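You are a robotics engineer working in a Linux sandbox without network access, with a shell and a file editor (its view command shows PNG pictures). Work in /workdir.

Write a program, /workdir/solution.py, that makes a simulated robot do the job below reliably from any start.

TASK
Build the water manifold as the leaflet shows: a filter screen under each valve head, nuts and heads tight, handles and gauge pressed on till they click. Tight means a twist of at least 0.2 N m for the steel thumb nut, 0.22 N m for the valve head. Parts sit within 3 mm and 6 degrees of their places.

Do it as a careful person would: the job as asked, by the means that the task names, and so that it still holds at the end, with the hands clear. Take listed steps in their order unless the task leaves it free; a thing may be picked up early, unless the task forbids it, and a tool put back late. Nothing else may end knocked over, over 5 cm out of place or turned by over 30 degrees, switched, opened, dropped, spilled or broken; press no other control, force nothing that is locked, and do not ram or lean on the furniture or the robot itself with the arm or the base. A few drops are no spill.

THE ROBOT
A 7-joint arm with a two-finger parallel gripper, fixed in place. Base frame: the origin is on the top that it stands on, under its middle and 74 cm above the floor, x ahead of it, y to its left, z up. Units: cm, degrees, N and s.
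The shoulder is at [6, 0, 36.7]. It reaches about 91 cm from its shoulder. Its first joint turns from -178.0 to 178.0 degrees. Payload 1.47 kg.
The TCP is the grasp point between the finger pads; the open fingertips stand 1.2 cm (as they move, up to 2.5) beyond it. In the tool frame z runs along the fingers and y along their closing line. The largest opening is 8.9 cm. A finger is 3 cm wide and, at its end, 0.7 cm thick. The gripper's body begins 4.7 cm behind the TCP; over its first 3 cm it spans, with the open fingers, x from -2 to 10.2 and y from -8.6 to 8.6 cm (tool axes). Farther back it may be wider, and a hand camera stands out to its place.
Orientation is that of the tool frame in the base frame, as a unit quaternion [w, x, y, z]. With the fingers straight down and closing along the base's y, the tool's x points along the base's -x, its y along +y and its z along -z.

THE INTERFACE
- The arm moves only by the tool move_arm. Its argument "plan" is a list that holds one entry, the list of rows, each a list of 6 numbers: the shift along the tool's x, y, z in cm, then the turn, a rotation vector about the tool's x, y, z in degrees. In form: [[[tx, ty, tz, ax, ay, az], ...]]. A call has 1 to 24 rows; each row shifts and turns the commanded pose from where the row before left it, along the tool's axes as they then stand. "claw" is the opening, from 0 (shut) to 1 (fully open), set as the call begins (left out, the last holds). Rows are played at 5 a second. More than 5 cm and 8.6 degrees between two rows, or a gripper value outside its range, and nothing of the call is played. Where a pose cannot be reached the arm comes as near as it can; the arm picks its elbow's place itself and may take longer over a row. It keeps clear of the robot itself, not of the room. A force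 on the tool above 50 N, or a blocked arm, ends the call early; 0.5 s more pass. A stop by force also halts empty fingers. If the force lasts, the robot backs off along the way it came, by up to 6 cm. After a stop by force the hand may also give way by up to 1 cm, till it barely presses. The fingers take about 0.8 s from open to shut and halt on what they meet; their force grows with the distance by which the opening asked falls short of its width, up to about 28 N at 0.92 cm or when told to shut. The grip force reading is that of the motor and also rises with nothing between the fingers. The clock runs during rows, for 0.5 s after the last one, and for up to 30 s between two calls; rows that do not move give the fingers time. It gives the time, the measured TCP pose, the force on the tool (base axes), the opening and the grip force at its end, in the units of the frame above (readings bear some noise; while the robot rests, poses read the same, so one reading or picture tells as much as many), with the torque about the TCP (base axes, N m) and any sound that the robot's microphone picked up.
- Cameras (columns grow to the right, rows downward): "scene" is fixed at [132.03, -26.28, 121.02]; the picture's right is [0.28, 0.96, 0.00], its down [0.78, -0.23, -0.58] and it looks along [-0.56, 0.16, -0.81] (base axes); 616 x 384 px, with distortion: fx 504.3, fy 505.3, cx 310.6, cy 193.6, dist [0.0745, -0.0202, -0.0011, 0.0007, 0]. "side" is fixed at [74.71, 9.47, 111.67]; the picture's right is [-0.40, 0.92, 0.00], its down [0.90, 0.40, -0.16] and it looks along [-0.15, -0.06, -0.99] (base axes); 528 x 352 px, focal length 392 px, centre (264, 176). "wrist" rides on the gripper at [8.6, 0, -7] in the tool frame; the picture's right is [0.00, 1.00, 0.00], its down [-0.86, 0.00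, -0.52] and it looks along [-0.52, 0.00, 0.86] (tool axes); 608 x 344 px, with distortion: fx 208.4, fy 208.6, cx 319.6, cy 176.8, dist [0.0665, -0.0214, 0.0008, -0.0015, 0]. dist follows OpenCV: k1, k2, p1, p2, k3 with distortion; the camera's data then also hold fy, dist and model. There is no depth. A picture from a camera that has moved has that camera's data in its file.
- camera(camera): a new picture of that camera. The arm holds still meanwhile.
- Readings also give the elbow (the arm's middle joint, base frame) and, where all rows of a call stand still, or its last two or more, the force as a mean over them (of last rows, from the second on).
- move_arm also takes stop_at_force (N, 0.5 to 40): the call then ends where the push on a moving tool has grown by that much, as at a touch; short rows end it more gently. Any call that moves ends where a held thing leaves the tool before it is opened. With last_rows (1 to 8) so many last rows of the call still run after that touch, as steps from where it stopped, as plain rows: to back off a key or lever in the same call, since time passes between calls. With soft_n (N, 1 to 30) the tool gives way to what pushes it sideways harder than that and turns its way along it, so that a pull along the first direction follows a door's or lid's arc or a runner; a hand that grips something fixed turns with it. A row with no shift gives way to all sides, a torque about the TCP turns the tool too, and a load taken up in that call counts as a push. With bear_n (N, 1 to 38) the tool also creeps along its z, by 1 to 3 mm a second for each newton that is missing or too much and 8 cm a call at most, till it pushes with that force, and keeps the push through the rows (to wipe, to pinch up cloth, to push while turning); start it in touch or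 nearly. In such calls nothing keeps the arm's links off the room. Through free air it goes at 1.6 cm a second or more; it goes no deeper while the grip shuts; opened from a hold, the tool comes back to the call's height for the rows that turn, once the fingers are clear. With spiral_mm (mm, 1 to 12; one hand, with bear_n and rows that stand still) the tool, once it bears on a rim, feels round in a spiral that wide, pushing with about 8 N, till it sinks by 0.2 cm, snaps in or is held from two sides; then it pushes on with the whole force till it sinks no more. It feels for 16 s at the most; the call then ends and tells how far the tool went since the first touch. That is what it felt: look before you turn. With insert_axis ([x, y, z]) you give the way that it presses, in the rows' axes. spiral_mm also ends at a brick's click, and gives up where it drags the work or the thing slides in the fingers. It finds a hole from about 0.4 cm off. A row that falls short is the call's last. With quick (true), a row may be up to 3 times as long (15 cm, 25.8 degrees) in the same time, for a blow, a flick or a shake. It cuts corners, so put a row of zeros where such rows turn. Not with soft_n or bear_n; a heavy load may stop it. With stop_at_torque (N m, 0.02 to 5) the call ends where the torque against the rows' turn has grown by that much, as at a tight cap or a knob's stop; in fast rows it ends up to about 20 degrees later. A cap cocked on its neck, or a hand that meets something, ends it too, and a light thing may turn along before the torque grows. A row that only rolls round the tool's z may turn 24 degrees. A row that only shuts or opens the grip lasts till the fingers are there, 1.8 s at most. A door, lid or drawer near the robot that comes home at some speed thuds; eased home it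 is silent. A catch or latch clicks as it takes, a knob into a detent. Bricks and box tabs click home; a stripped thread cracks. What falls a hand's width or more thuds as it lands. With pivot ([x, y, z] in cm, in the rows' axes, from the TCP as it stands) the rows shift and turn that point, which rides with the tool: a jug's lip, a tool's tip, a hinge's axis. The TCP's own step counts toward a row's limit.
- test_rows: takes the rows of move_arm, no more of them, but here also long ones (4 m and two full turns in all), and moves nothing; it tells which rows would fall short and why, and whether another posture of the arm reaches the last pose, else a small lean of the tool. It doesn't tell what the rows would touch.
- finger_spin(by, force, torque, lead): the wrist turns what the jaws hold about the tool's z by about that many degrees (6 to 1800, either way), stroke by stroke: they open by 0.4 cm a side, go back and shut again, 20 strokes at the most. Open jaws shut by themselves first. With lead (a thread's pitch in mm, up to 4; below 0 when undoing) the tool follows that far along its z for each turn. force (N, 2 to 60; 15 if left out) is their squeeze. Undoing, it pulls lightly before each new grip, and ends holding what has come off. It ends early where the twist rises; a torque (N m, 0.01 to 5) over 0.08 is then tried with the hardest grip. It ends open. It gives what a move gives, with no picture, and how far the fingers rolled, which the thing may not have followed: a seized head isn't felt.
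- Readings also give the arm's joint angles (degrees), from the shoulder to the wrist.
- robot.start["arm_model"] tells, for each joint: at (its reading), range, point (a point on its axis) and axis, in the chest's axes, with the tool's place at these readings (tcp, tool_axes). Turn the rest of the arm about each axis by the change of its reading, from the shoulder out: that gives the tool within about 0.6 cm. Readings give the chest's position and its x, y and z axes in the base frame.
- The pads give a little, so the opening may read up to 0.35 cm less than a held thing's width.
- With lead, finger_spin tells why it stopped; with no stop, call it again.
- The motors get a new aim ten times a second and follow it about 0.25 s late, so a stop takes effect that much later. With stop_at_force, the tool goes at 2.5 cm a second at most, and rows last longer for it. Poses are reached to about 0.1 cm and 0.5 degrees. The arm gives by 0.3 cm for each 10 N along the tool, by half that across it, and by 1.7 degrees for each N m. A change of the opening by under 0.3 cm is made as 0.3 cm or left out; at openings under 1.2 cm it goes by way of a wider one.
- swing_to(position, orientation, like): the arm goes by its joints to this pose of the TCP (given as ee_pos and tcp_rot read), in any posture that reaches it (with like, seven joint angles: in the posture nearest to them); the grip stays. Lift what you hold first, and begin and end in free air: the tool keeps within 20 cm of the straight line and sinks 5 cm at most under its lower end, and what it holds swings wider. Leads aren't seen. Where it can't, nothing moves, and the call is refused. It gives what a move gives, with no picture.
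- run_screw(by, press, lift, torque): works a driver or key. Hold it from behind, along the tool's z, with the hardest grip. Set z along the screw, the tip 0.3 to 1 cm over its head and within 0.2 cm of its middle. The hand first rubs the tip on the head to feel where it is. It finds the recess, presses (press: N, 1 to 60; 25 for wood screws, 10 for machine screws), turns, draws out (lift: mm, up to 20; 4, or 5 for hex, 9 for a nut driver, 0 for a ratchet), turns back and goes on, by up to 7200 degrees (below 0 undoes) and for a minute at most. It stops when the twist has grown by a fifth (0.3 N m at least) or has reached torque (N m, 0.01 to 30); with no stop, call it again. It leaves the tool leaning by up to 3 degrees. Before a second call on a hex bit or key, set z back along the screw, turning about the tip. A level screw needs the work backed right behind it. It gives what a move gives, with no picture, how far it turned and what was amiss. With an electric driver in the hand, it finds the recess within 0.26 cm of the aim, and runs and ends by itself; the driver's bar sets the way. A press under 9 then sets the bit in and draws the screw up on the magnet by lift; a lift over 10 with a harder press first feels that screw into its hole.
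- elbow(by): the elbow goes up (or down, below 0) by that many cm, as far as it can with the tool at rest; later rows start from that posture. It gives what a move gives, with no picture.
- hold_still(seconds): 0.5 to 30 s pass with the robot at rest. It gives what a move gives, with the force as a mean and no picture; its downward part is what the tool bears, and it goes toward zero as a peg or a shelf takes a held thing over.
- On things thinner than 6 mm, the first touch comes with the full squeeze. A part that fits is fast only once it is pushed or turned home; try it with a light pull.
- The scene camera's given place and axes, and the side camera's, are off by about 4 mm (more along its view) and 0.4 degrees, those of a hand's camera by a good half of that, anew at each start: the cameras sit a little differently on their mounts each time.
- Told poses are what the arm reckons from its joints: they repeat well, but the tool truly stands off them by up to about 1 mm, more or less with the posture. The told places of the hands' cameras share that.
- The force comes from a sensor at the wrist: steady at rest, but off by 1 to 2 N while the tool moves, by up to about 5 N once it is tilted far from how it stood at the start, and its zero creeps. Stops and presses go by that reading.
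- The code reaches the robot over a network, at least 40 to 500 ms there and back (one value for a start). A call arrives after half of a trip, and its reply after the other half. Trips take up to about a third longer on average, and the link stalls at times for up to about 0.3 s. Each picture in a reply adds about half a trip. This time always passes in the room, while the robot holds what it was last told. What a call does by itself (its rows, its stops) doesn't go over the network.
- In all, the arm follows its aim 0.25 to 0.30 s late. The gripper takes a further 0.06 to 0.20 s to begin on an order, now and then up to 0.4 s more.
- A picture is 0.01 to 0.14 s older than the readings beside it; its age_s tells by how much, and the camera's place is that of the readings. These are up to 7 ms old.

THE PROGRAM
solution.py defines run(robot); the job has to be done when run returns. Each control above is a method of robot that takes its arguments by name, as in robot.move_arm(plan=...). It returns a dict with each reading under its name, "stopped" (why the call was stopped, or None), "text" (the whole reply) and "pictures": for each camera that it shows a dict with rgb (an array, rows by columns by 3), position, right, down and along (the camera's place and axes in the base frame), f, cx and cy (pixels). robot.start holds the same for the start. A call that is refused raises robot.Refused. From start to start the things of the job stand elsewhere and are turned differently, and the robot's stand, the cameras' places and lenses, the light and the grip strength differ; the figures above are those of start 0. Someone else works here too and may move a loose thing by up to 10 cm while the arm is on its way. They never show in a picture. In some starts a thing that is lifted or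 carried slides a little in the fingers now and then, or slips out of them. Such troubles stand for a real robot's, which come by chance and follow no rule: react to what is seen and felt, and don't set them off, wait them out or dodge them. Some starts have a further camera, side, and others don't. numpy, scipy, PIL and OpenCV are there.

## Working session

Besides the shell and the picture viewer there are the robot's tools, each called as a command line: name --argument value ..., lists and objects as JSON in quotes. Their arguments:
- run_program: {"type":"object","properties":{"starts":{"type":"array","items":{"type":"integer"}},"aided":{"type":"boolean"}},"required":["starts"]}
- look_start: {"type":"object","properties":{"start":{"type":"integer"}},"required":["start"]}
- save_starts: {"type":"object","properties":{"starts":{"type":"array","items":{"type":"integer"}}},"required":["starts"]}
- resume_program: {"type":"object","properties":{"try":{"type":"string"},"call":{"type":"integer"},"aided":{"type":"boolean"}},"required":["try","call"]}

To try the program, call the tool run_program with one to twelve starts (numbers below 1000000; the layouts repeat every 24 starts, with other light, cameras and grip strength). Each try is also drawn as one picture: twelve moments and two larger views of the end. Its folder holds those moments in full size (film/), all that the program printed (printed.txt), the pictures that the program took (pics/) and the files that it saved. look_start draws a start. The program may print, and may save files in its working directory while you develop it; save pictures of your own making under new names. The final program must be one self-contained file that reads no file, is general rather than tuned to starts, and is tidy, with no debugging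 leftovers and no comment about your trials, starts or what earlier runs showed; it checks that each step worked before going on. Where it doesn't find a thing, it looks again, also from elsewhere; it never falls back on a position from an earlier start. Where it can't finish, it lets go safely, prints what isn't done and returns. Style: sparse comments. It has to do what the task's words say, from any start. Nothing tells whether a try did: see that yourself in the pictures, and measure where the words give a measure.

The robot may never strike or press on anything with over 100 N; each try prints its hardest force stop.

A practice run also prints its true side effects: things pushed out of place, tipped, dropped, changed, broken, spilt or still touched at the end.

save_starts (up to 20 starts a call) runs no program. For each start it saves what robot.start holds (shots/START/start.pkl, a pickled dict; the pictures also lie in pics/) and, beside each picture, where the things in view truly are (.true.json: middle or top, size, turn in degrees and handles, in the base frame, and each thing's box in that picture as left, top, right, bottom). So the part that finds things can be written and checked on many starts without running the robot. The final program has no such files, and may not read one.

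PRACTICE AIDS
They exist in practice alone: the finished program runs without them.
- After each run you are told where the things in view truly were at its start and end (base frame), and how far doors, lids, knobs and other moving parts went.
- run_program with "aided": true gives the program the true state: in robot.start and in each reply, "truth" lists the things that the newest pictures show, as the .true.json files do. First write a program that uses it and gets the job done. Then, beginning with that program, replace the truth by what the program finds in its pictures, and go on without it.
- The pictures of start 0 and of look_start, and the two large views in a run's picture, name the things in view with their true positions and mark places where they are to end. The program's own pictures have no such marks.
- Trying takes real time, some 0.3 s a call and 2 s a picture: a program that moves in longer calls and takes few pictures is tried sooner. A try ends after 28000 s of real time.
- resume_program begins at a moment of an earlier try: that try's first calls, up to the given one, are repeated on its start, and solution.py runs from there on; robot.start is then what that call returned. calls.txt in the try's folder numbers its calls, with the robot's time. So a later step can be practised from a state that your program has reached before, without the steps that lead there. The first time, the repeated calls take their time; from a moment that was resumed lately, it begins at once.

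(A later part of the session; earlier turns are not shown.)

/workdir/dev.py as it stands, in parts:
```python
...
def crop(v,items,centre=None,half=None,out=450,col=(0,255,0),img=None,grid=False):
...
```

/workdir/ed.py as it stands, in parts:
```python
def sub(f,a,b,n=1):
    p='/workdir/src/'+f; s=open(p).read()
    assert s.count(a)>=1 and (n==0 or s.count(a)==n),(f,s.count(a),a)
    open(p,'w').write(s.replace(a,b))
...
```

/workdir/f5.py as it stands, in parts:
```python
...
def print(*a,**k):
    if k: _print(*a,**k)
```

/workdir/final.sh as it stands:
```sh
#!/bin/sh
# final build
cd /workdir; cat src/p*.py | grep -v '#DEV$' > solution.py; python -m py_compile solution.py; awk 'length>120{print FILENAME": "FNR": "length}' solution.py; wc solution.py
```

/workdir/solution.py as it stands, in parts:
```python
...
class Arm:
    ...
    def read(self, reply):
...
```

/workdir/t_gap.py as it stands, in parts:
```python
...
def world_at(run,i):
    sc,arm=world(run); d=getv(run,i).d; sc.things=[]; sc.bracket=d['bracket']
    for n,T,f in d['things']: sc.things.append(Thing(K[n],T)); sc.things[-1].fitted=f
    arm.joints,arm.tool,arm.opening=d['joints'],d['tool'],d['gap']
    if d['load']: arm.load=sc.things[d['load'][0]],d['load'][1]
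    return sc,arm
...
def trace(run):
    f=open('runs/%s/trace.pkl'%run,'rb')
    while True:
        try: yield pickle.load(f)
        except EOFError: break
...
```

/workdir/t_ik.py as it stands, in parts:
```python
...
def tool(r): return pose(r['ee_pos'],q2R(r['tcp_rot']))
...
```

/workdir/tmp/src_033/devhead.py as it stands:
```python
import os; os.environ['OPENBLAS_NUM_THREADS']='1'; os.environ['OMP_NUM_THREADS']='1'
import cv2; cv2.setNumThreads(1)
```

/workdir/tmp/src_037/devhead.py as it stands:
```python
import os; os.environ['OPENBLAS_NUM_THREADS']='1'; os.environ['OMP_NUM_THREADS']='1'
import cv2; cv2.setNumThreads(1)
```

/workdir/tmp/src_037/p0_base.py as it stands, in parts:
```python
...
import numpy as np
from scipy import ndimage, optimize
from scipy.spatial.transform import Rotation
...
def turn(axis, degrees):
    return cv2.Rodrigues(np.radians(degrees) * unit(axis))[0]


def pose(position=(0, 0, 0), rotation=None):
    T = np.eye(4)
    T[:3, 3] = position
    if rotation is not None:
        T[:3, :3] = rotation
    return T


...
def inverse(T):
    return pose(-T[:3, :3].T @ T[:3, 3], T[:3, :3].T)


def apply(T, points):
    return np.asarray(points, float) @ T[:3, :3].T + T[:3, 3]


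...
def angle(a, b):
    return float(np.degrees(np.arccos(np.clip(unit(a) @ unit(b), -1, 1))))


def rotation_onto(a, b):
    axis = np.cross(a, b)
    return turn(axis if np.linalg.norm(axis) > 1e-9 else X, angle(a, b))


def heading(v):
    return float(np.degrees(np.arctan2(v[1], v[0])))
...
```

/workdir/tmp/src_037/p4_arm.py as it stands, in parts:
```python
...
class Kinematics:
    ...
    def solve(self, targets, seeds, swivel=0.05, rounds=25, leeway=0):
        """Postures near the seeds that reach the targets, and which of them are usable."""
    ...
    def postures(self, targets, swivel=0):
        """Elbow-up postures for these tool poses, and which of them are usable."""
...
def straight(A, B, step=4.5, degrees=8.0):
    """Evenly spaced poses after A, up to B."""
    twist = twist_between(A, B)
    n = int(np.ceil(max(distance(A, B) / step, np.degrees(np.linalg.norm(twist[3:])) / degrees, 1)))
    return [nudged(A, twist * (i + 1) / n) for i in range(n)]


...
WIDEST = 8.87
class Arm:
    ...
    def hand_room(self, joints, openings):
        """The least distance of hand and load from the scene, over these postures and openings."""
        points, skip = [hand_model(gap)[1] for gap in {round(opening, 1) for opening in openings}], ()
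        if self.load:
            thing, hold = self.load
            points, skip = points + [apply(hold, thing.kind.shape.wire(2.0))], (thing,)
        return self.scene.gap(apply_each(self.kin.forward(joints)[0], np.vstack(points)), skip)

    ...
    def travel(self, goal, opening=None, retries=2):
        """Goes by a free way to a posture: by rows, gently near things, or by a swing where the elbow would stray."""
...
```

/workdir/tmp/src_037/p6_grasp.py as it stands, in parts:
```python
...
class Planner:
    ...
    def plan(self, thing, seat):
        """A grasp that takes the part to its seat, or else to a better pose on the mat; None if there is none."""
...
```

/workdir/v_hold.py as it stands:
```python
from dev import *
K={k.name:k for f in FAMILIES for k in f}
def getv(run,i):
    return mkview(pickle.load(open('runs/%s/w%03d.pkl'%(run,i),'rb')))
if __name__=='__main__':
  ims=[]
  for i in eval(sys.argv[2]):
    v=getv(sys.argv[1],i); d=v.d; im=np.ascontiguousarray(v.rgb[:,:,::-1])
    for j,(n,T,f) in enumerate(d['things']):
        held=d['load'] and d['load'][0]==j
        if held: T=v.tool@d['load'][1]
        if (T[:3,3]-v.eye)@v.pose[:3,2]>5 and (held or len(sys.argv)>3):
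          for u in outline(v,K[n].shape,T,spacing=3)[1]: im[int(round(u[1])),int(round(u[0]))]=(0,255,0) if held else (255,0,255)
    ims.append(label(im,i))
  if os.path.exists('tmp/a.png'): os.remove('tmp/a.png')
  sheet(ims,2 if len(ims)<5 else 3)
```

```bash
cd /workdir && grep -n -B6 -A2 'passed its limit' runs/036_start211/log.txt | cut -c1-260; cat t_gap.py | head -50; cat py.sh
```

```text
498-234    traced blue handle 0.22 0.52 [4.95 0.01 2.61] [-0. -0.  1.]
499-234    inspect blue handle 2 0.46 0.52 blue handle ?
500-234     travel fails 1 14 14 joints allow a turn about the tool's z of: [260.0, -140.0] [ 25.3  12.9 -18.9 145.   10.4  23.6 -48.2] [  5.  12.   0. 145.   0.  23. -40.] t 2133.0 B [ 4.93  0.02 10.94] F [-0.3, 0.0, -0.3] gap 0.0 stopped in row 13: the held 
501-234     TROUBLE the arm didn't get to its place t 2133.0 B [ 4.93  0.02 10.94] F [-0.3, 0.0, -0.3] gap 0.0 stopped in row 13: the held thing left the tool
502-236    traced blue handle 0.24 0.53 [4.92 0.04 2.57] [ 0. -0.  1.]
503-236    inspect blue handle 2 0.51 0.52 blue handle ?
504:236     travel fails 1 14 14 joints allow a turn about the tool's z of: [260.0, -130.0] [ 27.6   8.3 -21.8 143.7   6.8  29.8 -48.1] [  5.  12.   0. 145.   0.  23. -40.] t 2174.6 B [ 4.87 -0.41 13.83] F [0.2, -1.2, 2.0] gap 0.58 stopped in row 14: the force
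505:236     TROUBLE the arm didn't get to its place t 2174.6 B [ 4.87 -0.41 13.83] F [0.2, -1.2, 2.0] gap 0.58 stopped in row 14: the force on the tool passed its limit at 108 N (the readings are from after the stop)
506-238    traced blue handle 0.15 0.43 [5.43 1.22 2.57] [ 0. -0.  1.]
507-240    traced blue handle 0.14 0.41 [5.43 1.22 2.57] [ 0. -0.  1.]
from v_hold import *
np.set_printoptions(suppress=True,linewidth=200,precision=1)
def world(run,ck=0):
    c=pickle.load(open('runs/%s/ck%02d.pkl'%(run,ck),'rb')); sc=Scene(); sc.bench,sc.bracket,sc.leaflet=c['bench'],c['bracket'],c['leaflet']
    for n,T,f in c['things']: sc.things.append(Thing(K[n],T)); sc.things[-1].fitted=f
    class R: start=c['start']
    return sc,Arm(R,sc)
def world_at(run,i):
    sc,arm=world(run); d=getv(run,i).d; sc.things=[]; sc.bracket=d['bracket']
    for n,T,f in d['things']: sc.things.append(Thing(K[n],T)); sc.things[-1].fitted=f
    arm.joints,arm.tool,arm.opening=d['joints'],d['tool'],d['gap']
    if d['load']: arm.load=sc.things[d['load'][0]],d['load'][1]
    return sc,arm
if __name__=='__main__':
  for r in sorted(glob.glob('runs/01[78]_*')):
    run=r[5:]; sc,arm=world(run); G=[]
    for i,f in enumerate(sorted(glob.glob(r+'/w*.pkl'))):
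        d=pickle.load(open(f,'rb')); q=d['joints']; q0=arm.kin.postures(d['tool'])[0][0]
        e,e0=arm.kin.forward(q)[1][0,3],arm.kin.forward(q0)[1][0,3]
        G.append((sc.arm_gaps(*arm.kin.links(q))[0],sc.arm_gaps(*arm.kin.links(q0))[0],e0[2]-e[2],i,q,q0))
    print(run,'sag pct',np.percentile([g[2] for g in G],[50,75,90,97,100]))
    for g in sorted(G,key=lambda g:g[0])[:3]:
        if g[0]<2.5: print('    ',np.array(g[:3]),*g[3:])
def trace(run):
    f=open('runs/%s/trace.pkl'%run,'rb')
    while True:
        try: yield pickle.load(f)
        except EOFError: break
def toolof(r):
    w,x,y,z=r['tcp_rot']; return pose(r['ee_pos'],Rotation.from_quat([x,y,z,w]).as_matrix())
#!/bin/sh
cd /workdir; PYTHONPATH=/workdir:$PYTHONPATH python "$@"
```

```bash
cd /workdir && cat > tmp/t_mock.py <<'EOF'
from t_gap import *
import dev
run='036_start211'
tr=list(trace(run))
for pic,t in((234,2133.0),(236,2174.6)):
    sc,arm=world_at(run,pic)
    k=[i for i,c in enumerate(tr) if c[3].get('t')==t and c[1]=='move_arm'][0]
    T=arm.tool.copy()
    for row in tr[k][2]['plan'][0]: T=T@pose(row[:3],Rotation.from_rotvec(np.radians(row[3:])).as_matrix())
    goal=arm.kin.postures(T)[0][0]; opening=tr[k][2].get('claw')*WIDEST
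    print('pic',pic,'from',apply(inverse(sc.bracket),arm.tool[:3,3]),'open',arm.opening,'to',apply(inverse(sc.bracket),T[:3,3]),opening)
    least=[9]
    class Mock:
        Refused=KeyError
        def move_arm(s,plan,claw=None,**o):
            T,q=arm.tool.copy(),arm.joints; g=arm.opening if claw is None else claw*WIDEST; low=9
            for row in plan[0]:
                N=T@pose(row[:3],Rotation.from_rotvec(np.radians(row[3:])).as_matrix())
                for S in straight(T,N,.5,1):
                    q=arm.kin.solve(S,q,swivel=1)[0][0]; low=min(low,arm.hand_room(q,np.linspace(arm.opening,g,9)))
                T=N
            print('   call rows',len(plan[0]),'claw',claw,o,'ends',apply(inverse(sc.bracket),T[:3,3]),'least room %.2f'%low)
            x,y,z,w=Rotation.from_matrix(T[:3,:3]).as_quat()
            return {'tcp_rot':[w,x,y,z],'ee_pos':T[:3,3],'joint angles':q,'finger_gap':g,'force':[0,0,0],'text':'','stopped':None}
    arm.robot=Mock()
    print('   old sweep room %.2f'%arm.hand_room(arm.joints,np.linspace(arm.opening,opening,9)))
    print('  ->',arm.travel(goal,opening))
EOF
./py.sh tmp/t_mock.py 2>&1 | tail -30
```

```text
pic 234 from [ 5.6 -5.3 13.6] open 8.89 to [ 4.9  0.  11. ] 0.0
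   old sweep room -0.54
   call rows 2 claw None {'stop_at_force': 12} ends [ 5.6 -5.3 16.6] least room 2.48
   call rows 3 claw 0.0 {} ends [ 5.6 -5.3 16.6] least room 1.42
   call rows 13 claw None {} ends [ 4.9 -0.4 16.9] least room 2.34
   call rows 3 claw None {'stop_at_force': 12} ends [ 4.9  0.  11. ] least room 0.87
  -> True
pic 236 from [ 5.5 -5.2 13.6] open 8.89 to [ 4.9  0.  11. ] 0.0
   old sweep room -0.55
   call rows 2 claw None {'stop_at_force': 12} ends [ 5.5 -5.2 16.6] least room 2.39
   call rows 3 claw 0.0 {} ends [ 5.5 -5.2 16.6] least room 1.39
   call rows 13 claw None {} ends [ 4.9 -0.5 16.9] least room 2.30
   call rows 3 claw None {'stop_at_force': 12} ends [ 4.9  0.  11. ] least room 0.85
  -> True
```

```bash
cd /workdir && ./final.sh && grep -n "DEV\|note(\|say(\|pickle\|open(\|truth\|TRUTH\|versus\|probe(\|fault(" solution.py; python -m pyflakes solution.py 2>&1 | head; grep -n "#" solution.py | grep -v "^[0-9]*:# ----"; cp solution.py tmp/final_038.py
```

```text
  2287  14049 113732 solution.py
python3.13: No module named pyflakes
308:ON_OUTLETS = 28  # the roll of a bar that leans on its side outlets
649:LIKELY, SURE = 0.22, 0.48  # shares of an outline that lie on edges in the pictures
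957:        self.low[3] = 33  # short of a straight elbow
1030:        self.missed = []  # tool poses of grips that failed
1039:        self.bumps = []  # places where something unseen was felt
1359:        self.clarity = 0  # the share of a true outline that this camera shows
1657:SPARE_OPENING = {2.4: 0, 1.6: 0.3, 1.0: 1.2, 0.6: 3}  # cm beyond the part's width: cost
1764:        costs += ramp(-tools[:, 2, 0], 0.1, 0.6)  # the camera comes low
1771:        # The robot keeps off its own stand as if the hand were wide open.
1959:        self.taken = None  # the load's pose in the fingers when they shut
1960:        self.turned = 0  # degrees by which the part in work has been screwed on
```

```bash
cd /workdir && cat > tmp/lint.py <<'EOF'
import ast,re,builtins,collections
src=open('solution.py').read(); tree=ast.parse(src)
names=collections.Counter(re.findall(r'[A-Za-z_]\w*',src))
for n in ast.walk(tree):
    if isinstance(n,(ast.FunctionDef,ast.ClassDef)) and names[n.name]<2: print('unused def',n.name)
    if isinstance(n,ast.FunctionDef):
        st={x.id for x in ast.walk(n) if isinstance(x,ast.Name) and isinstance(x.ctx,ast.Store)}|{a.arg for a in n.args.args}
        ld={x.id for x in ast.walk(n) if isinstance(x,ast.Name) and isinstance(x.ctx,ast.Load)}
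        if st-ld-{'_','self'}: print('unused local',n.name,st-ld-{'_','self'})
for n in tree.body:
    if isinstance(n,ast.Assign):
        for x in ast.walk(n.targets[0]):
            if isinstance(x,ast.Name) and names[x.id]<2: print('unused const',x.id)
    if isinstance(n,(ast.Import,ast.ImportFrom)):
        for a in n.names:
            if names[a.asname or a.name]<2: print('unused import',a.name)
defd={x.id for x in ast.walk(tree) if isinstance(x,ast.Name) and isinstance(x.ctx,ast.Store)}|{n.name for n in ast.walk(tree) if isinstance(n,(ast.FunctionDef,ast.ClassDef,ast.ExceptHandler))}|{a.arg for a in ast.walk(tree) if isinstance(a,ast.arg)}|{a.asname or a.name for a in ast.walk(tree) if isinstance(a,ast.alias)}|set(dir(builtins))
print('undefined',{x.id for x in ast.walk(tree) if isinstance(x,ast.Name)}-defd)
st={x.attr for x in ast.walk(tree) if isinstance(x,ast.Attribute) and isinstance(x.ctx,ast.Store)}; ld={x.attr for x in ast.walk(tree) if isinstance(x,ast.Attribute) and isinstance(x.ctx,ast.Load)}
print('attrs never read',st-ld)
EOF
python tmp/lint.py
```

```text
unused def rotation_onto
unused import optimize
undefined set()
attrs never read set()
```

```bash
cd /workdir && grep -ln "rotation_onto\|optimize\." *.py tmp/*.py | head; cat > tmp/e.py <<'EOF'
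from ed import *
sub('p0_base.py','from scipy import ndimage, optimize','from scipy import ndimage')
sub('p0_base.py','''def rotation_onto(a, b):
    axis = np.cross(a, b)
    return turn(axis if np.linalg.norm(axis) > 1e-9 else X, angle(a, b))


''','')
EOF
./py.sh tmp/e.py && ./final.sh && python tmp/lint.py && cp solution.py tmp/final_038.py
```

```text
solution.py
tmp/final_038.py
  2282  14031 113596 solution.py
undefined set()
attrs never read set()
```

run_program --starts '[156,157,158,159,160,161,162,163,164,165,166,167]'

```text
start 156: the program ran to its end; ended at 1680 s after 545 calls; force stops 0; side effects: none; picture: runs/038_start156/film.png
truly, at the start (base frame, cm): manifold bracket middle [49.4, 3.8, 4.5], turned 129.0 degrees; hot water bar middle [60.0, -25.1, 3.4], turned 129.0 degrees; cold water bar middle [66.2, -20.1, 3.4], turned 129.0 degrees; clamp bar middle [78.4, -22.3, 1.9], turned 25.0 degrees; clamp bar middle [78.9, -16.0, 1.9], turned -141.0 degrees; filter screen middle [32.5, 3.0, 2.5], turned -46.0 degrees; filter screen middle [44.8, 36.9, 2.5], turned -87.0 degrees; filter screen middle [54.9, 29.9, 0.7], turned -49.0 degrees; filter screen middle [29.1, 37.8, 2.5], turned 30.0 degrees; steel thumb nut middle [76.1, -3.8, 2.1], turned -138.0 degrees; steel thumb nut middle [69.4, -3.8, 2.1], turned -57.0 degrees; valve head middle [40.2, 31.3, 2.8], turned -101.0 degrees; valve head middle [45.1, 24.3, 2.8], turned 3.0 degrees; valve head middle [40.1, 18.2, 2.8], turned -139.0 degrees; valve head middle [39.9, 41.8, 2.8], turned 55.0 degrees; red valve handle middle [34.2, 15.6, 2.1], turned 111.0 degrees
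truly, at the end (base frame, cm): manifold bracket middle [49.2, 3.8, 4.5], turned 129.0 degrees; hot water bar middle [45.9, 1.0, 4.6], turned 129.0 degrees; cold water bar middle [52.8, 6.6, 4.6], turned 129.0 degrees; clamp bar middle [55.3, -4.6, 6.1], turned -51.0 degrees; clamp bar middle [42.4, 11.5, 6.1], turned 128.0 degrees; filter screen middle [42.0, 5.0, 6.7], turned -50.0 degrees; filter screen middle [48.8, 10.5, 6.7], turned 176.0 degrees; filter screen middle [48.9, -3.6, 6.7], turned -37.0 degrees; steel thumb nut middle [55.3, -4.5, 7.7], turned -133.0 degrees; steel thumb nut middle [42.4, 11.5, 7.7], turned -20.0 degrees; valve head middle [48.9, 10.5, 8.2], turned 55.0 degrees; valve head middle [48.9, -3.6, 8.2], turned -169.0 degrees; valve head middle [42.0, 4.9, 8.2], turned 41.0 degrees; valve head middle [55.8, 1.9, 8.2], turned -141.0 degrees; red valve handle middle [42.0, 4.9, 10.5], turned 70.0 degrees; red valve handle middle [48.9, -3.6, 10.5], turned 114.0 degrees
Fitted: hot bar
Fitted: cold bar
Fitted: clamp bar
Fitted: clamp bar
Fitted: thumb nut
Fitted: thumb nut
Fitted: filter screen
Fitted: filter screen
Fitted: filter screen
Fitted: filter screen
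Fitted: valve head
Fitted: valve head
Fitted: valve head
Fitted: valve head
Fitted: red handle
Fitted: red handle
Fitted: blue handle
Fitted: blue handle
Fitted: gauge
The manifold is built.

start 157: the program ran to its end; ended at 1767 s after 537 calls; force stops 0; side effects: none; picture: runs/038_start157/film.png
truly, at the start (base frame, cm): manifold bracket middle [51.1, 6.3, 4.5], turned 140.0 degrees; hot water bar middle [67.0, -20.1, 3.4], turned 140.0 degrees; cold water bar middle [72.2, -14.0, 3.4], turned 140.0 degrees; clamp bar middle [80.6, -11.3, 1.9], turned -130.0 degrees; clamp bar middle [83.8, -7.5, 1.9], turned -130.0 degrees; filter screen middle [44.1, 34.2, 2.5], turned -130.0 degrees; filter screen middle [33.2, 29.6, 2.5], turned -170.0 degrees; filter screen middle [40.2, 25.1, 2.5], turned 130.0 degrees; filter screen middle [17.3, 30.0, 2.5], turned -1.0 degrees; steel thumb nut middle [52.6, -12.2, 2.1], turned 99.0 degrees; steel thumb nut middle [74.7, 8.3, 2.1], turned 174.0 degrees; valve head middle [61.1, 20.2, 2.8], turned 110.0 degrees; valve head middle [39.4, 39.8, 2.5], turned -40.0 degrees; valve head middle [31.8, 49.2, 1.6], turned -118.0 degrees; valve head middle [21.1, 43.4, 1.4], turned 155.0 degrees; red valve handle middle [21.5, 17.0, 2.1], turned 63.0 degrees
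truly, at the end (base frame, cm): manifold bracket middle [51.0, 6.2, 4.5], turned 140.0 degrees; hot water bar middle [48.3, 2.9, 4.6], turned 140.0 degrees; cold water bar middle [53.9, 9.6, 4.6], turned 140.0 degrees; clamp bar middle [43.0, 12.5, 6.1], turned 140.0 degrees; clamp bar middle [58.6, -0.9, 6.1], turned 140.0 degrees; steel thumb nut middle [42.8, 12.5, 7.7], turned 49.0 degrees; steel thumb nut middle [58.6, -0.8, 7.7], turned -158.0 degrees; valve head middle [43.7, 6.0, 8.2], turned -159.0 degrees; valve head middle [52.2, -1.1, 8.2], turned -85.0 degrees; valve head middle [57.8, 5.7, 8.2], turned -83.0 degrees; valve head middle [49.4, 12.8, 8.2], turned 97.0 degrees; red valve handle middle [52.2, -1.1, 10.5], turned 20.0 degrees; red valve handle middle [43.7, 6.0, 10.5], turned -70.0 degrees; blue valve handle middle [49.4, 12.8, 10.5], turned -100.0 degrees; blue valve handle middle [57.8, 5.7, 10.5], turned -114.0 degrees; pressure gauge middle [53.6, 9.2, 7.5], turned 41.0 degrees
Fitted: hot bar
Fitted: cold bar
Fitted: clamp bar
Fitted: clamp bar
Fitted: thumb nut
Fitted: thumb nut
Fitted: filter screen
Fitted: filter screen
Fitted: filter screen
Fitted: filter screen
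Fitted: valve head
Fitted: valve head
Fitted: valve head
Fitted: valve head
Fitted: red handle
Fitted: red handle
Fitted: blue handle
Fitted: blue handle
Fitted: gauge
The manifold is built.

start 158: the program ran to its end; ended at 1850 s after 655 calls; force stops 0; side effects: none; picture: runs/038_start158/film.png
truly, at the start (base frame, cm): manifold bracket middle [34.7, -30.0, 4.5], turned 92.0 degrees; hot water bar middle [25.6, -59.5, 3.4], turned 92.0 degrees; cold water bar middle [33.6, -59.3, 3.4], turned 92.0 degrees; clamp bar middle [41.2, -63.9, 1.9], turned -178.0 degrees; clamp bar middle [49.1, -69.7, 1.9], turned 175.0 degrees; filter screen middle [53.1, 5.1, 1.3], turned 105.0 degrees; filter screen middle [20.5, -23.6, 2.5], turned 40.0 degrees; filter screen middle [19.6, -0.9, 2.5], turned 90.0 degrees; filter screen middle [45.3, 16.1, 1.3], turned -97.0 degrees; steel thumb nut middle [54.7, -56.7, 1.2], turned -86.0 degrees; steel thumb nut middle [54.4, -35.2, 1.2], turned 102.0 degrees; valve head middle [48.5, -14.7, 2.8], turned -178.0 degrees; valve head middle [36.3, 0.2, 2.8], turned -163.0 degrees; valve head middle [49.4, -29.8, 2.8], turned 63.0 degrees; valve head middle [29.8, 9.2, 2.8], turned -150.0 degrees; red valve handle middle [25.2, -11.8, 2.1], turned 92.0 degrees
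truly, at the end (base frame, cm): manifold bracket middle [34.7, -30.1, 4.5], turned 92.0 degrees; hot water bar middle [30.4, -30.3, 4.6], turned 92.0 degrees; cold water bar middle [39.1, -30.0, 4.6], turned 92.0 degrees; clamp bar middle [33.9, -19.8, 6.1], turned 92.0 degrees; clamp bar middle [34.6, -40.5, 6.1], turned 91.0 degrees; filter screen middle [38.4, -24.5, 6.7], turned 75.0 degrees; filter screen middle [29.6, -24.8, 6.7], turned 58.0 degrees; filter screen middle [30.0, -35.8, 6.7], turned 43.0 degrees; filter screen middle [38.8, -35.5, 6.7], turned 150.0 degrees; steel thumb nut middle [34.5, -40.4, 7.7], turned -13.0 degrees; steel thumb nut middle [33.9, -19.8, 7.7], turned -118.0 degrees; valve head middle [30.0, -35.8, 8.2], turned 170.0 degrees; valve head middle [38.4, -24.5, 8.2], turned -62.0 degrees; valve head middle [29.7, -24.8, 8.2], turned 170.0 degrees; valve head middle [38.8, -35.5, 8.2], turned -84.0 degrees; red valve handle middle [29.7, -24.8, 10.5], turned 61.0 degrees
Fitted: hot bar
Fitted: cold bar
Fitted: clamp bar
Fitted: clamp bar
Trying again: the thumb nut slipped out of the fingers
Fitted: thumb nut
Fitted: thumb nut
Fitted: filter screen
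Fitted: filter screen
Fitted: filter screen
Fitted: filter screen
Fitted: valve head
Fitted: valve head
Fitted: valve head
Fitted: valve head
Fitted: red handle
Fitted: red handle
Fitted: blue handle
Fitted: blue handle
Fitted: gauge
The manifold is built.

start 159: the program ran to its end; ended at 1794 s after 552 calls; force stops 0; side effects: none; picture: runs/038_start159/film.png
truly, at the start (base frame, cm): manifold bracket middle [33.1, -30.6, 4.5], turned 92.0 degrees; hot water bar middle [24.2, -60.1, 3.4], turned 92.0 degrees; cold water bar middle [32.1, -59.8, 3.4], turned 92.0 degrees; clamp bar middle [41.9, -61.1, 1.9], turned -113.0 degrees; clamp bar middle [45.7, -72.6, 1.8], turned 26.0 degrees; filter screen middle [51.0, -44.7, 2.5], turned -55.0 degrees; filter screen middle [20.2, -17.0, 2.5], turned -105.0 degrees; filter screen middle [39.3, 0.8, 2.5], turned -150.0 degrees; filter screen middle [37.0, 4.6, 2.5], turned 52.0 degrees; steel thumb nut middle [50.8, -54.1, 2.1], turned -101.0 degrees; steel thumb nut middle [45.4, -38.5, 2.1], turned 23.0 degrees; valve head middle [45.8, -32.4, 2.8], turned 93.0 degrees; valve head middle [50.8, -15.6, 2.1], turned -86.0 degrees; valve head middle [46.6, -5.6, 2.8], turned -91.0 degrees; valve head middle [42.0, 6.9, 2.8], turned -41.0 degrees; red valve handle middle [26.3, -11.6, 2.1], turned 2.0 degrees
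truly, at the end (base frame, cm): manifold bracket middle [33.0, -30.6, 4.5], turned 92.0 degrees; hot water bar middle [28.7, -30.7, 4.6], turned 92.0 degrees; cold water bar middle [37.4, -30.3, 4.6], turned 92.0 degrees; clamp bar middle [32.1, -20.3, 6.1], turned -88.0 degrees; clamp bar middle [32.9, -40.9, 6.1], turned -88.0 degrees; filter screen middle [28.4, -36.3, 6.7], turned -117.0 degrees; filter screen middle [36.7, -24.9, 6.7], turned 105.0 degrees; filter screen middle [37.1, -35.9, 6.7], turned 12.0 degrees; steel thumb nut middle [32.9, -40.9, 7.7], turned -55.0 degrees; steel thumb nut middle [32.1, -20.3, 7.7], turned 33.0 degrees; valve head middle [28.0, -25.2, 8.2], turned 170.0 degrees; valve head middle [28.4, -36.2, 8.2], turned -4.0 degrees; valve head middle [36.7, -24.9, 8.2], turned -125.0 degrees; valve head middle [37.1, -35.9, 8.2], turned 176.0 degrees; red valve handle middle [28.0, -25.2, 10.5], turned -13.0 degrees; red valve handle middle [28.4, -36.2, 10.5], turned 61.0 degrees
Fitted: hot bar
Fitted: cold bar
Fitted: clamp bar
Fitted: clamp bar
Fitted: thumb nut
Fitted: thumb nut
Fitted: filter screen
Fitted: filter screen
Fitted: filter screen
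Fitted: filter screen
Fitted: valve head
Fitted: valve head
Fitted: valve head
Fitted: valve head
Fitted: red handle
Fitted: red handle
Fitted: blue handle
Fitted: blue handle
Fitted: gauge
The manifold is built.

start 160: the program ran to its end; ended at 1785 s after 634 calls; force stops 0; side effects: none; picture: runs/038_start160/film.png
truly, at the start (base frame, cm): manifold bracket middle [50.4, 2.0, 4.5], turned 136.0 degrees; hot water bar middle [64.5, -25.4, 3.4], turned 136.0 degrees; cold water bar middle [70.0, -19.7, 3.4], turned 136.0 degrees; clamp bar middle [78.6, -17.6, 1.9], turned -134.0 degrees; clamp bar middle [83.4, -13.2, 1.9], turned 44.0 degrees; filter screen middle [61.3, 15.5, 2.5], turned 79.0 degrees; filter screen middle [32.0, 28.9, 2.5], turned -154.0 degrees; filter screen middle [37.3, 25.7, 2.5], turned -3.0 degrees; filter screen middle [27.2, 41.4, 1.3], turned -69.0 degrees; steel thumb nut middle [75.1, -3.8, 2.1], turned 90.0 degrees; steel thumb nut middle [59.7, 10.9, 2.1], turned 146.0 degrees; valve head middle [30.4, 3.8, 2.8], turned -161.0 degrees; valve head middle [41.5, 27.9, 2.8], turned -88.0 degrees; valve head middle [33.5, 45.2, 1.7], turned 152.0 degrees; valve head middle [17.3, 26.3, 2.8], turned -106.0 degrees; red valve handle middle [34.4, 11.2, 2.1], turned -134.0 degrees
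truly, at the end (base frame, cm): manifold bracket middle [50.4, 2.0, 4.5], turned 136.0 degrees; hot water bar middle [47.5, -1.2, 4.6], turned 136.0 degrees; cold water bar middle [53.5, 5.2, 4.6], turned 136.0 degrees; clamp bar middle [42.7, 8.7, 6.1], turned 136.0 degrees; clamp bar middle [57.5, -5.5, 6.1], turned -44.0 degrees; filter screen middle [43.1, 2.2, 6.7], turned 138.0 degrees; filter screen middle [49.2, 8.5, 6.7], turned 174.0 degrees; filter screen middle [51.1, -5.3, 6.7], turned 43.0 degrees; filter screen middle [57.2, 0.9, 6.7], turned 153.0 degrees; steel thumb nut middle [57.5, -5.5, 7.7], turned 113.0 degrees; steel thumb nut middle [42.6, 8.7, 7.7], turned 133.0 degrees; valve head middle [43.1, 2.2, 8.2], turned 34.0 degrees; valve head middle [51.1, -5.4, 8.2], turned -164.0 degrees; valve head middle [57.2, 1.0, 8.2], turned -80.0 degrees; valve head middle [49.2, 8.6, 8.2], turned -71.0 degrees; red valve handle middle [43.1, 2.2, 10.5], turned -164.0 degrees
Fitted: hot bar
Fitted: cold bar
Fitted: clamp bar
Fitted: clamp bar
Fitted: thumb nut
Fitted: thumb nut
Fitted: filter screen
Fitted: filter screen
Fitted: filter screen
Fitted: filter screen
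Fitted: valve head
Fitted: valve head
Fitted: valve head
Trying again: the valve head slipped out of the fingers
Fitted: valve head
Fitted: red handle
Fitted: red handle
Fitted: blue handle
Fitted: blue handle
Fitted: gauge
The manifold is built.

start 161: the program ran to its end; ended at 1889 s after 567 calls; force stops 0; side effects: none; picture: runs/038_start161/film.png
truly, at the start (base frame, cm): manifold bracket middle [56.2, 0.2, 4.5], turned 134.0 degrees; hot water bar middle [69.4, -27.7, 3.4], turned 134.0 degrees; cold water bar middle [75.1, -22.2, 3.4], turned 134.0 degrees; clamp bar middle [83.8, -20.4, 1.9], turned -136.0 degrees; clamp bar middle [85.3, -15.1, 1.9], turned -140.0 degrees; filter screen middle [48.0, 21.4, 2.5], turned -113.0 degrees; filter screen middle [45.7, 35.6, 2.5], turned -119.0 degrees; filter screen middle [44.6, 19.7, 2.5], turned 74.0 degrees; filter screen middle [28.4, 33.1, 1.3], turned 123.0 degrees; steel thumb nut middle [84.0, -5.5, 2.1], turned 145.0 degrees; steel thumb nut middle [74.8, -5.5, 2.1], turned 2.0 degrees; valve head middle [45.3, -8.2, 2.8], turned 53.0 degrees; valve head middle [59.4, 21.7, 2.8], turned 150.0 degrees; valve head middle [48.5, 30.0, 2.8], turned 140.0 degrees; valve head middle [40.3, 39.0, 2.8], turned 22.0 degrees; red valve handle middle [39.1, 10.2, 2.1], turned -54.0 degrees
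truly, at the end (base frame, cm): manifold bracket middle [56.1, 0.1, 4.5], turned 134.0 degrees; hot water bar middle [53.1, -2.9, 4.6], turned 134.0 degrees; cold water bar middle [59.4, 3.2, 4.6], turned 134.0 degrees; clamp bar middle [62.9, -7.6, 6.1], turned 134.0 degrees; clamp bar middle [48.6, 7.1, 6.1], turned 134.0 degrees; filter screen middle [48.9, 0.7, 6.7], turned -131.0 degrees; filter screen middle [55.1, 6.8, 6.7], turned -163.0 degrees; filter screen middle [56.5, -7.2, 6.7], turned 72.0 degrees; filter screen middle [62.8, -1.2, 6.7], turned 123.0 degrees; steel thumb nut middle [63.0, -7.6, 7.7], turned -175.0 degrees; steel thumb nut middle [48.6, 7.2, 7.7], turned 51.0 degrees; valve head middle [48.8, 0.6, 8.2], turned -28.0 degrees; valve head middle [56.5, -7.3, 8.2], turned -84.0 degrees; valve head middle [55.1, 6.8, 8.2], turned -128.0 degrees; valve head middle [62.8, -1.1, 8.2], turned -23.0 degrees; red valve handle middle [48.9, 0.6, 10.5], turned -31.0 degrees
Fitted: hot bar
Fitted: cold bar
Fitted: clamp bar
Fitted: clamp bar
Fitted: thumb nut
Fitted: thumb nut
Fitted: filter screen
Fitted: filter screen
Fitted: filter screen
Fitted: filter screen
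Fitted: valve head
Fitted: valve head
Fitted: valve head
Fitted: valve head
Fitted: red handle
Fitted: red handle
Trying again: the blue handle doesn't sit well in the jaws
Fitted: blue handle
Fitted: blue handle
Fitted: gauge
The manifold is built.

start 162: the program ran to its end; ended at 1660 s after 563 calls; force stops 0; side effects: none; picture: runs/038_start162/film.png
truly, at the start (base frame, cm): manifold bracket middle [34.7, -29.6, 4.5], turned 94.0 degrees; hot water bar middle [26.7, -59.4, 3.4], turned 94.0 degrees; cold water bar middle [34.7, -58.9, 3.4], turned 94.0 degrees; clamp bar middle [40.0, -60.1, 1.9], turned -5.0 degrees; clamp bar middle [51.1, -59.7, 1.9], turned -18.0 degrees; filter screen middle [50.1, 3.1, 2.5], turned 109.0 degrees; filter screen middle [51.6, -30.4, 2.5], turned 21.0 degrees; filter screen middle [43.5, 1.0, 2.5], turned 129.0 degrees; filter screen middle [30.8, 15.5, 1.3], turned -31.0 degrees; steel thumb nut middle [48.9, -48.2, 2.1], turned 60.0 degrees; steel thumb nut middle [49.5, -38.2, 2.1], turned 120.0 degrees; valve head middle [39.3, -9.0, 2.8], turned -87.0 degrees; valve head middle [30.6, -13.0, 2.8], turned 174.0 degrees; valve head middle [21.4, -23.6, 2.8], turned 17.0 degrees; valve head middle [34.0, 11.0, 2.8], turned 83.0 degrees; red valve handle middle [22.1, -7.6, 2.1], turned -57.0 degrees
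truly, at the end (base frame, cm): manifold bracket middle [34.7, -29.6, 4.5], turned 94.0 degrees; hot water bar middle [30.4, -30.0, 4.6], turned 94.0 degrees; cold water bar middle [39.2, -29.4, 4.6], turned 94.0 degrees; clamp bar middle [33.5, -19.5, 6.1], turned 94.0 degrees; clamp bar middle [34.8, -40.0, 6.1], turned -86.0 degrees; filter screen middle [38.3, -23.9, 6.7], turned 105.0 degrees; filter screen middle [29.5, -24.6, 6.7], turned 12.0 degrees; filter screen middle [30.2, -35.5, 6.7], turned 69.0 degrees; filter screen middle [39.0, -34.9, 6.7], turned 148.0 degrees; steel thumb nut middle [34.9, -39.9, 7.7], turned -14.0 degrees; steel thumb nut middle [33.5, -19.4, 7.7], turned 126.0 degrees; valve head middle [38.2, -23.9, 8.2], turned -131.0 degrees; valve head middle [30.3, -35.5, 8.2], turned -132.0 degrees; valve head middle [29.5, -24.6, 8.2], turned -23.0 degrees; valve head middle [39.0, -34.9, 8.2], turned -24.0 degrees; red valve handle middle [29.5, -24.6, 10.5], turned -72.0 degrees
Fitted: hot bar
Fitted: cold bar
Fitted: clamp bar
Fitted: clamp bar
Fitted: thumb nut
Fitted: thumb nut
Fitted: filter screen
Fitted: filter screen
Fitted: filter screen
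Fitted: filter screen
Trying again: the valve head slipped out of the fingers
Fitted: valve head
Fitted: valve head
Fitted: valve head
Fitted: valve head
Fitted: red handle
Fitted: red handle
Fitted: blue handle
Fitted: blue handle
Fitted: gauge
The manifold is built.

start 163: the program ran to its end; ended at 1704 s after 588 calls; force stops 0; side effects: none; picture: runs/038_start163/film.png
truly, at the start (base frame, cm): manifold bracket middle [48.9, 0.3, 4.5], turned 136.0 degrees; hot water bar middle [63.1, -27.0, 3.4], turned 136.0 degrees; cold water bar middle [68.7, -21.3, 3.4], turned 136.0 degrees; clamp bar middle [77.3, -19.2, 1.9], turned -134.0 degrees; clamp bar middle [84.7, -15.6, 1.9], turned -80.0 degrees; filter screen middle [33.5, 40.5, 1.3], turned 115.0 degrees; filter screen middle [18.1, 7.4, 1.3], turned 101.0 degrees; filter screen middle [50.0, 18.1, 2.5], turned -151.0 degrees; filter screen middle [23.6, 39.4, 0.7], turned -154.0 degrees; steel thumb nut middle [75.8, -1.3, 2.1], turned 46.0 degrees; steel thumb nut middle [68.0, -1.3, 2.1], turned -66.0 degrees; valve head middle [29.2, 21.7, 2.8], turned -45.0 degrees; valve head middle [38.7, 32.3, 2.8], turned -153.0 degrees; valve head middle [45.9, 25.1, 2.8], turned 143.0 degrees; valve head middle [20.4, 33.6, 1.4], turned -8.0 degrees; red valve handle middle [25.3, 3.9, 2.1], turned 41.0 degrees
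truly, at the end (base frame, cm): manifold bracket middle [48.9, 0.3, 4.5], turned 136.0 degrees; hot water bar middle [45.9, -2.7, 4.6], turned 136.0 degrees; cold water bar middle [52.1, 3.5, 4.6], turned 136.0 degrees; clamp bar middle [41.2, 7.1, 6.1], turned 136.0 degrees; clamp bar middle [56.1, -7.1, 6.1], turned -44.0 degrees; filter screen middle [47.7, 6.9, 6.7], turned 48.0 degrees; filter screen middle [49.5, -6.9, 6.7], turned 58.0 degrees; filter screen middle [55.6, -0.7, 6.7], turned -159.0 degrees; steel thumb nut middle [56.0, -7.2, 7.7], turned -56.0 degrees; steel thumb nut middle [41.1, 7.1, 7.7], turned -59.0 degrees; valve head middle [49.5, -6.9, 8.2], turned -80.0 degrees; valve head middle [47.7, 6.9, 8.2], turned -72.0 degrees; valve head middle [41.6, 0.7, 8.2], turned 79.0 degrees; valve head middle [55.7, -0.7, 8.2], turned -26.0 degrees; red valve handle middle [41.6, 0.7, 10.5], turned 16.0 degrees; red valve handle middle [49.5, -6.9, 10.5], turned 1.0 degrees
Fitted: hot bar
Trying again: the cold bar isn't where it was
Fitted: cold bar
Fitted: clamp bar
Fitted: clamp bar
Fitted: thumb nut
Fitted: thumb nut
Fitted: filter screen
Fitted: filter screen
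Fitted: filter screen
Fitted: filter screen
Fitted: valve head
Fitted: valve head
Fitted: valve head
Fitted: valve head
Fitted: red handle
Fitted: red handle
Fitted: blue handle
Fitted: blue handle
Fitted: gauge
The manifold is built.

start 164: the program ran to its end; ended at 1946 s after 593 calls; force stops 0; side effects: none; picture: runs/038_start164/film.png
truly, at the start (base frame, cm): manifold bracket middle [53.7, -1.7, 4.5], turned 132.0 degrees; hot water bar middle [65.9, -30.1, 3.4], turned 132.0 degrees; cold water bar middle [71.9, -24.7, 3.4], turned 132.0 degrees; clamp bar middle [80.6, -23.2, 1.9], turned -138.0 degrees; clamp bar middle [84.3, -19.9, 1.9], turned -138.0 degrees; filter screen middle [36.5, 25.6, 2.5], turned -155.0 degrees; filter screen middle [55.5, 17.7, 2.5], turned -133.0 degrees; filter screen middle [62.1, 8.8, 2.5], turned -153.0 degrees; filter screen middle [20.8, 26.2, 1.3], turned 74.0 degrees; steel thumb nut middle [75.0, -4.8, 2.1], turned 171.0 degrees; steel thumb nut middle [68.3, 6.3, 2.1], turned -147.0 degrees; valve head middle [49.7, 29.6, 2.6], turned -53.0 degrees; valve head middle [44.1, 38.5, 1.4], turned 100.0 degrees; valve head middle [34.8, 19.4, 2.8], turned -67.0 degrees; valve head middle [28.0, 35.4, 1.4], turned 131.0 degrees; red valve handle middle [33.0, 11.7, 2.1], turned -29.0 degrees
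truly, at the end (base frame, cm): manifold bracket middle [53.7, -1.8, 4.5], turned 132.0 degrees; hot water bar middle [50.6, -4.7, 4.6], turned 132.0 degrees; cold water bar middle [57.0, 1.3, 4.6], turned 132.0 degrees; clamp bar middle [46.4, 5.5, 6.1], turned 132.0 degrees; clamp bar middle [60.3, -9.7, 6.1], turned 133.0 degrees; filter screen middle [53.0, 4.9, 6.7], turned -176.0 degrees; filter screen middle [53.9, -9.2, 6.7], turned -178.0 degrees; filter screen middle [46.5, -1.0, 6.7], turned 152.0 degrees; filter screen middle [60.3, -3.1, 6.7], turned -1.0 degrees; steel thumb nut middle [60.3, -9.7, 7.7], turned 82.0 degrees; steel thumb nut middle [46.4, 5.5, 7.7], turned 119.0 degrees; valve head middle [53.9, -9.2, 8.2], turned -83.0 degrees; valve head middle [52.9, 5.0, 8.2], turned -76.0 degrees; valve head middle [46.5, -1.0, 8.2], turned -84.0 degrees; valve head middle [60.3, -3.2, 8.2], turned -91.0 degrees; red valve handle middle [46.5, -1.0, 10.5], turned -47.0 degrees
Fitted: hot bar
Fitted: cold bar
Fitted: clamp bar
Fitted: clamp bar
Trying again: the thumb nut isn't where it was
Fitted: thumb nut
Fitted: thumb nut
Fitted: filter screen
Fitted: filter screen
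Fitted: filter screen
Fitted: filter screen
Fitted: valve head
Fitted: valve head
Fitted: valve head
Fitted: valve head
Fitted: red handle
Fitted: red handle
Fitted: blue handle
Fitted: blue handle
Fitted: gauge
The manifold is built.

start 165: the program ran to its end; ended at 2006 s after 681 calls; force stops 0; side effects: none; picture: runs/038_start165/film.png
truly, at the start (base frame, cm): manifold bracket middle [52.2, 5.8, 4.5], turned 134.0 degrees; hot water bar middle [65.3, -22.2, 3.4], turned 134.0 degrees; cold water bar middle [71.0, -16.6, 3.4], turned 134.0 degrees; clamp bar middle [77.2, -12.6, 1.9], turned 41.0 degrees; clamp bar middle [86.7, -10.0, 1.9], turned 18.0 degrees; filter screen middle [65.3, 16.4, 2.5], turned 107.0 degrees; filter screen middle [43.8, 45.1, 0.7], turned -45.0 degrees; filter screen middle [54.5, 30.6, 0.7], turned -46.0 degrees; filter screen middle [29.3, 33.9, 2.5], turned -39.0 degrees; steel thumb nut middle [65.4, -31.1, 1.2], turned -46.0 degrees; steel thumb nut middle [71.1, 5.4, 2.1], turned -94.0 degrees; valve head middle [66.3, 9.6, 2.8], turned -49.0 degrees; valve head middle [43.4, 36.8, 2.8], turned 122.0 degrees; valve head middle [38.3, 27.0, 2.8], turned -16.0 degrees; valve head middle [28.4, 44.8, 1.6], turned -72.0 degrees; red valve handle middle [32.9, 12.9, 2.1], turned 134.0 degrees
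truly, at the end (base frame, cm): manifold bracket middle [52.2, 5.8, 4.5], turned 134.0 degrees; hot water bar middle [49.1, 2.7, 4.6], turned 134.0 degrees; cold water bar middle [55.4, 8.8, 4.6], turned 134.0 degrees; clamp bar middle [44.7, 12.9, 6.1], turned -46.0 degrees; clamp bar middle [59.0, -2.0, 6.1], turned 134.0 degrees; filter screen middle [44.8, 6.3, 6.7], turned 154.0 degrees; filter screen middle [58.9, 4.5, 6.7], turned 153.0 degrees; filter screen middle [52.5, -1.6, 6.7], turned 39.0 degrees; filter screen middle [51.2, 12.5, 6.7], turned -67.0 degrees; steel thumb nut middle [58.9, -2.0, 7.7], turned -57.0 degrees; steel thumb nut middle [44.6, 12.9, 7.7], turned -157.0 degrees; valve head middle [44.9, 6.3, 8.2], turned -134.0 degrees; valve head middle [51.2, 12.4, 8.2], turned -7.0 degrees; valve head middle [52.5, -1.6, 8.2], turned -92.0 degrees; valve head middle [58.9, 4.5, 8.2], turned -89.0 degrees; red valve handle middle [44.9, 6.3, 10.5], turned 119.0 degrees
Fitted: hot bar
Trying again: the cold bar isn't where it was
Fitted: cold bar
Fitted: clamp bar
Trying again: the clamp bar doesn't sit well in the jaws
Fitted: clamp bar
Fitted: thumb nut
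Fitted: thumb nut
Fitted: filter screen
Fitted: filter screen
Fitted: filter screen
Fitted: filter screen
Fitted: valve head
Fitted: valve head
Trying again: the valve head slipped out of the fingers
Fitted: valve head
Fitted: valve head
Fitted: red handle
Fitted: red handle
Fitted: blue handle
Fitted: blue handle
Fitted: gauge
The manifold is built.

start 166: the program ran to its end; ended at 1677 s after 577 calls; force stops 0; side effects: none; picture: runs/038_start166/film.png
truly, at the start (base frame, cm): manifold bracket middle [52.4, 11.8, 4.4], turned 137.0 degrees; hot water bar middle [67.0, -15.4, 3.3], turned 137.0 degrees; cold water bar middle [72.4, -9.5, 3.3], turned 137.0 degrees; clamp bar middle [81.0, -9.8, 1.9], turned -128.0 degrees; clamp bar middle [84.4, -3.6, 1.9], turned -133.0 degrees; filter screen middle [44.9, 37.8, 2.5], turned -156.0 degrees; filter screen middle [35.1, 31.1, 2.5], turned -5.0 degrees; filter screen middle [29.1, 10.5, 0.7], turned 139.0 degrees; filter screen middle [22.0, 44.9, 1.3], turned 99.0 degrees; steel thumb nut middle [48.7, -1.3, 2.1], turned -52.0 degrees; steel thumb nut middle [69.2, 14.1, 2.1], turned -161.0 degrees; valve head middle [38.3, 6.6, 2.8], turned -106.0 degrees; valve head middle [44.0, 31.5, 2.8], turned -118.0 degrees; valve head middle [54.3, 33.6, 2.8], turned -171.0 degrees; valve head middle [27.3, 48.3, 2.0], turned 44.0 degrees; red valve handle middle [32.6, 16.3, 2.1], turned 13.0 degrees
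truly, at the end (base frame, cm): manifold bracket middle [52.4, 11.7, 4.4], turned 137.0 degrees; hot water bar middle [49.4, 8.6, 4.6], turned 137.0 degrees; cold water bar middle [55.4, 15.0, 4.6], turned 137.0 degrees; clamp bar middle [59.5, 4.3, 6.1], turned -43.0 degrees; clamp bar middle [44.5, 18.4, 6.1], turned 138.0 degrees; filter screen middle [50.9, 18.3, 6.7], turned -151.0 degrees; filter screen middle [45.0, 11.9, 6.7], turned 36.0 degrees; filter screen middle [59.1, 10.8, 6.7], turned -3.0 degrees; steel thumb nut middle [44.5, 18.3, 7.7], turned -85.0 degrees; steel thumb nut middle [59.6, 4.3, 7.7], turned -2.0 degrees; valve head middle [45.0, 11.9, 8.2], turned 50.0 degrees; valve head middle [53.0, 4.4, 8.2], turned -149.0 degrees; valve head middle [51.0, 18.3, 8.2], turned -130.0 degrees; valve head middle [59.0, 10.8, 8.2], turned -71.0 degrees; red valve handle middle [45.0, 11.9, 10.5], turned -12.0 degrees; red valve handle middle [53.0, 4.4, 10.5], turned 107.0 degrees
Fitted: hot bar
Fitted: cold bar
Fitted: clamp bar
Fitted: clamp bar
Fitted: thumb nut
Fitted: thumb nut
Fitted: filter screen
Fitted: filter screen
Fitted: filter screen
Fitted: filter screen
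Fitted: valve head
Fitted: valve head
Fitted: valve head
Fitted: valve head
Fitted: red handle
Fitted: red handle
Fitted: blue handle
Fitted: blue handle
Fitted: gauge
The manifold is built.

start 167: the program ran to its end; ended at 1769 s after 556 calls; force stops 0; side effects: none; picture: runs/038_start167/film.png
truly, at the start (base frame, cm): manifold bracket middle [48.6, -7.4, 4.5], turned 136.0 degrees; hot water bar middle [62.8, -34.8, 3.4], turned 136.0 degrees; cold water bar middle [78.6, -37.9, 3.0], turned -36.0 degrees; clamp bar middle [76.9, -27.0, 1.9], turned -134.0 degrees; clamp bar middle [80.4, -23.4, 1.9], turned -134.0 degrees; filter screen middle [49.9, 15.3, 2.5], turned -126.0 degrees; filter screen middle [46.8, 18.4, 2.5], turned -124.0 degrees; filter screen middle [59.3, 1.4, 2.5], turned 160.0 degrees; filter screen middle [33.6, 29.3, 2.5], turned 6.0 degrees; steel thumb nut middle [70.2, -6.7, 2.1], turned -73.0 degrees; steel thumb nut middle [78.4, -12.5, 2.1], turned 7.0 degrees; valve head middle [36.0, 6.1, 3.7], turned 136.0 degrees; valve head middle [38.2, 12.4, 2.8], turned 144.0 degrees; valve head middle [40.0, 21.3, 2.8], turned -149.0 degrees; valve head middle [21.1, 13.4, 2.8], turned 41.0 degrees; red valve handle middle [31.1, 0.4, 2.1], turned -150.0 degrees
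truly, at the end (base frame, cm): manifold bracket middle [48.6, -7.5, 4.5], turned 136.0 degrees; hot water bar middle [45.6, -10.6, 4.6], turned 136.0 degrees; cold water bar middle [51.6, -4.2, 4.6], turned 136.0 degrees; clamp bar middle [40.9, -0.7, 6.1], turned 136.0 degrees; clamp bar middle [55.6, -14.9, 6.1], turned 136.0 degrees; filter screen middle [49.2, -14.9, 6.7], turned -169.0 degrees; filter screen middle [55.2, -8.3, 6.7], turned 35.0 degrees; steel thumb nut middle [40.8, -0.7, 7.7], turned -157.0 degrees; steel thumb nut middle [55.6, -15.0, 7.7], turned -49.0 degrees; valve head middle [41.2, -7.2, 8.2], turned 94.0 degrees; valve head middle [49.2, -14.8, 8.2], turned 139.0 degrees; valve head middle [47.3, -0.8, 8.2], turned -146.0 degrees; valve head middle [55.2, -8.4, 8.2], turned -87.0 degrees; red valve handle middle [41.2, -7.2, 10.5], turned -165.0 degrees; red valve handle middle [49.2, -14.8, 10.5], turned -29.0 degrees; blue valve handle middle [47.3, -0.8, 10.5], turned 121.0 degrees
Fitted: hot bar
Fitted: cold bar
Fitted: clamp bar
Fitted: clamp bar
Fitted: thumb nut
Fitted: thumb nut
Fitted: filter screen
Fitted: filter screen
Fitted: filter screen
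Fitted: filter screen
Fitted: valve head
Fitted: valve head
Fitted: valve head
Fitted: valve head
Fitted: red handle
Fitted: red handle
Fitted: blue handle
Fitted: blue handle
Fitted: gauge
The manifold is built.
```

```bash
cd /workdir && grep -m3 finger_spin runs/038_start156/calls.txt | cut -c1-300; tail -4 runs/038_start156/calls.txt | cut -c1-250; ls runs/038_start156 runs/038_start156/film; ls runs/038_start156/pics | tail -4; python - <<'EOF'
from PIL import Image, ImageDraw
import glob
W,H=480,272
sheet=Image.new('RGB',(W*3,H*4))
for i,d in enumerate(sorted(glob.glob('runs/038_start*'))):
    im=Image.open(d+'/film.png').crop((640,619,1280,981)).resize((W,H),Image.LANCZOS)
    ImageDraw.Draw(im).text((4,H-14),d[-3:],fill=(0,255,0))
    sheet.paste(im,(W*(i%3),H*(i//3)))
sheet.save('tmp/end038.png')
EOF
```

```text
121 320.5 s finger_spin
122 371.7 s finger_spin
123 419.0 s finger_spin
542 1676.7 s move_arm
543 1678.1 s move_arm
544 1678.3 s camera
545 1680.4 s move_arm
runs/038_start156:
calls.txt
film
film.png
pics
printed.txt
solution.py

runs/038_start156/film:
00_0s.png
01_29s.png
02_104s.png
03_134s.png
04_179s.png
05_252s.png
06_419s.png
07_685s.png
08_895s.png
09_1107s.png
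10_1569s.png
11_1680s.png
585_wrist.json
585_wrist.png
593_wrist.json
593_wrist.png
```

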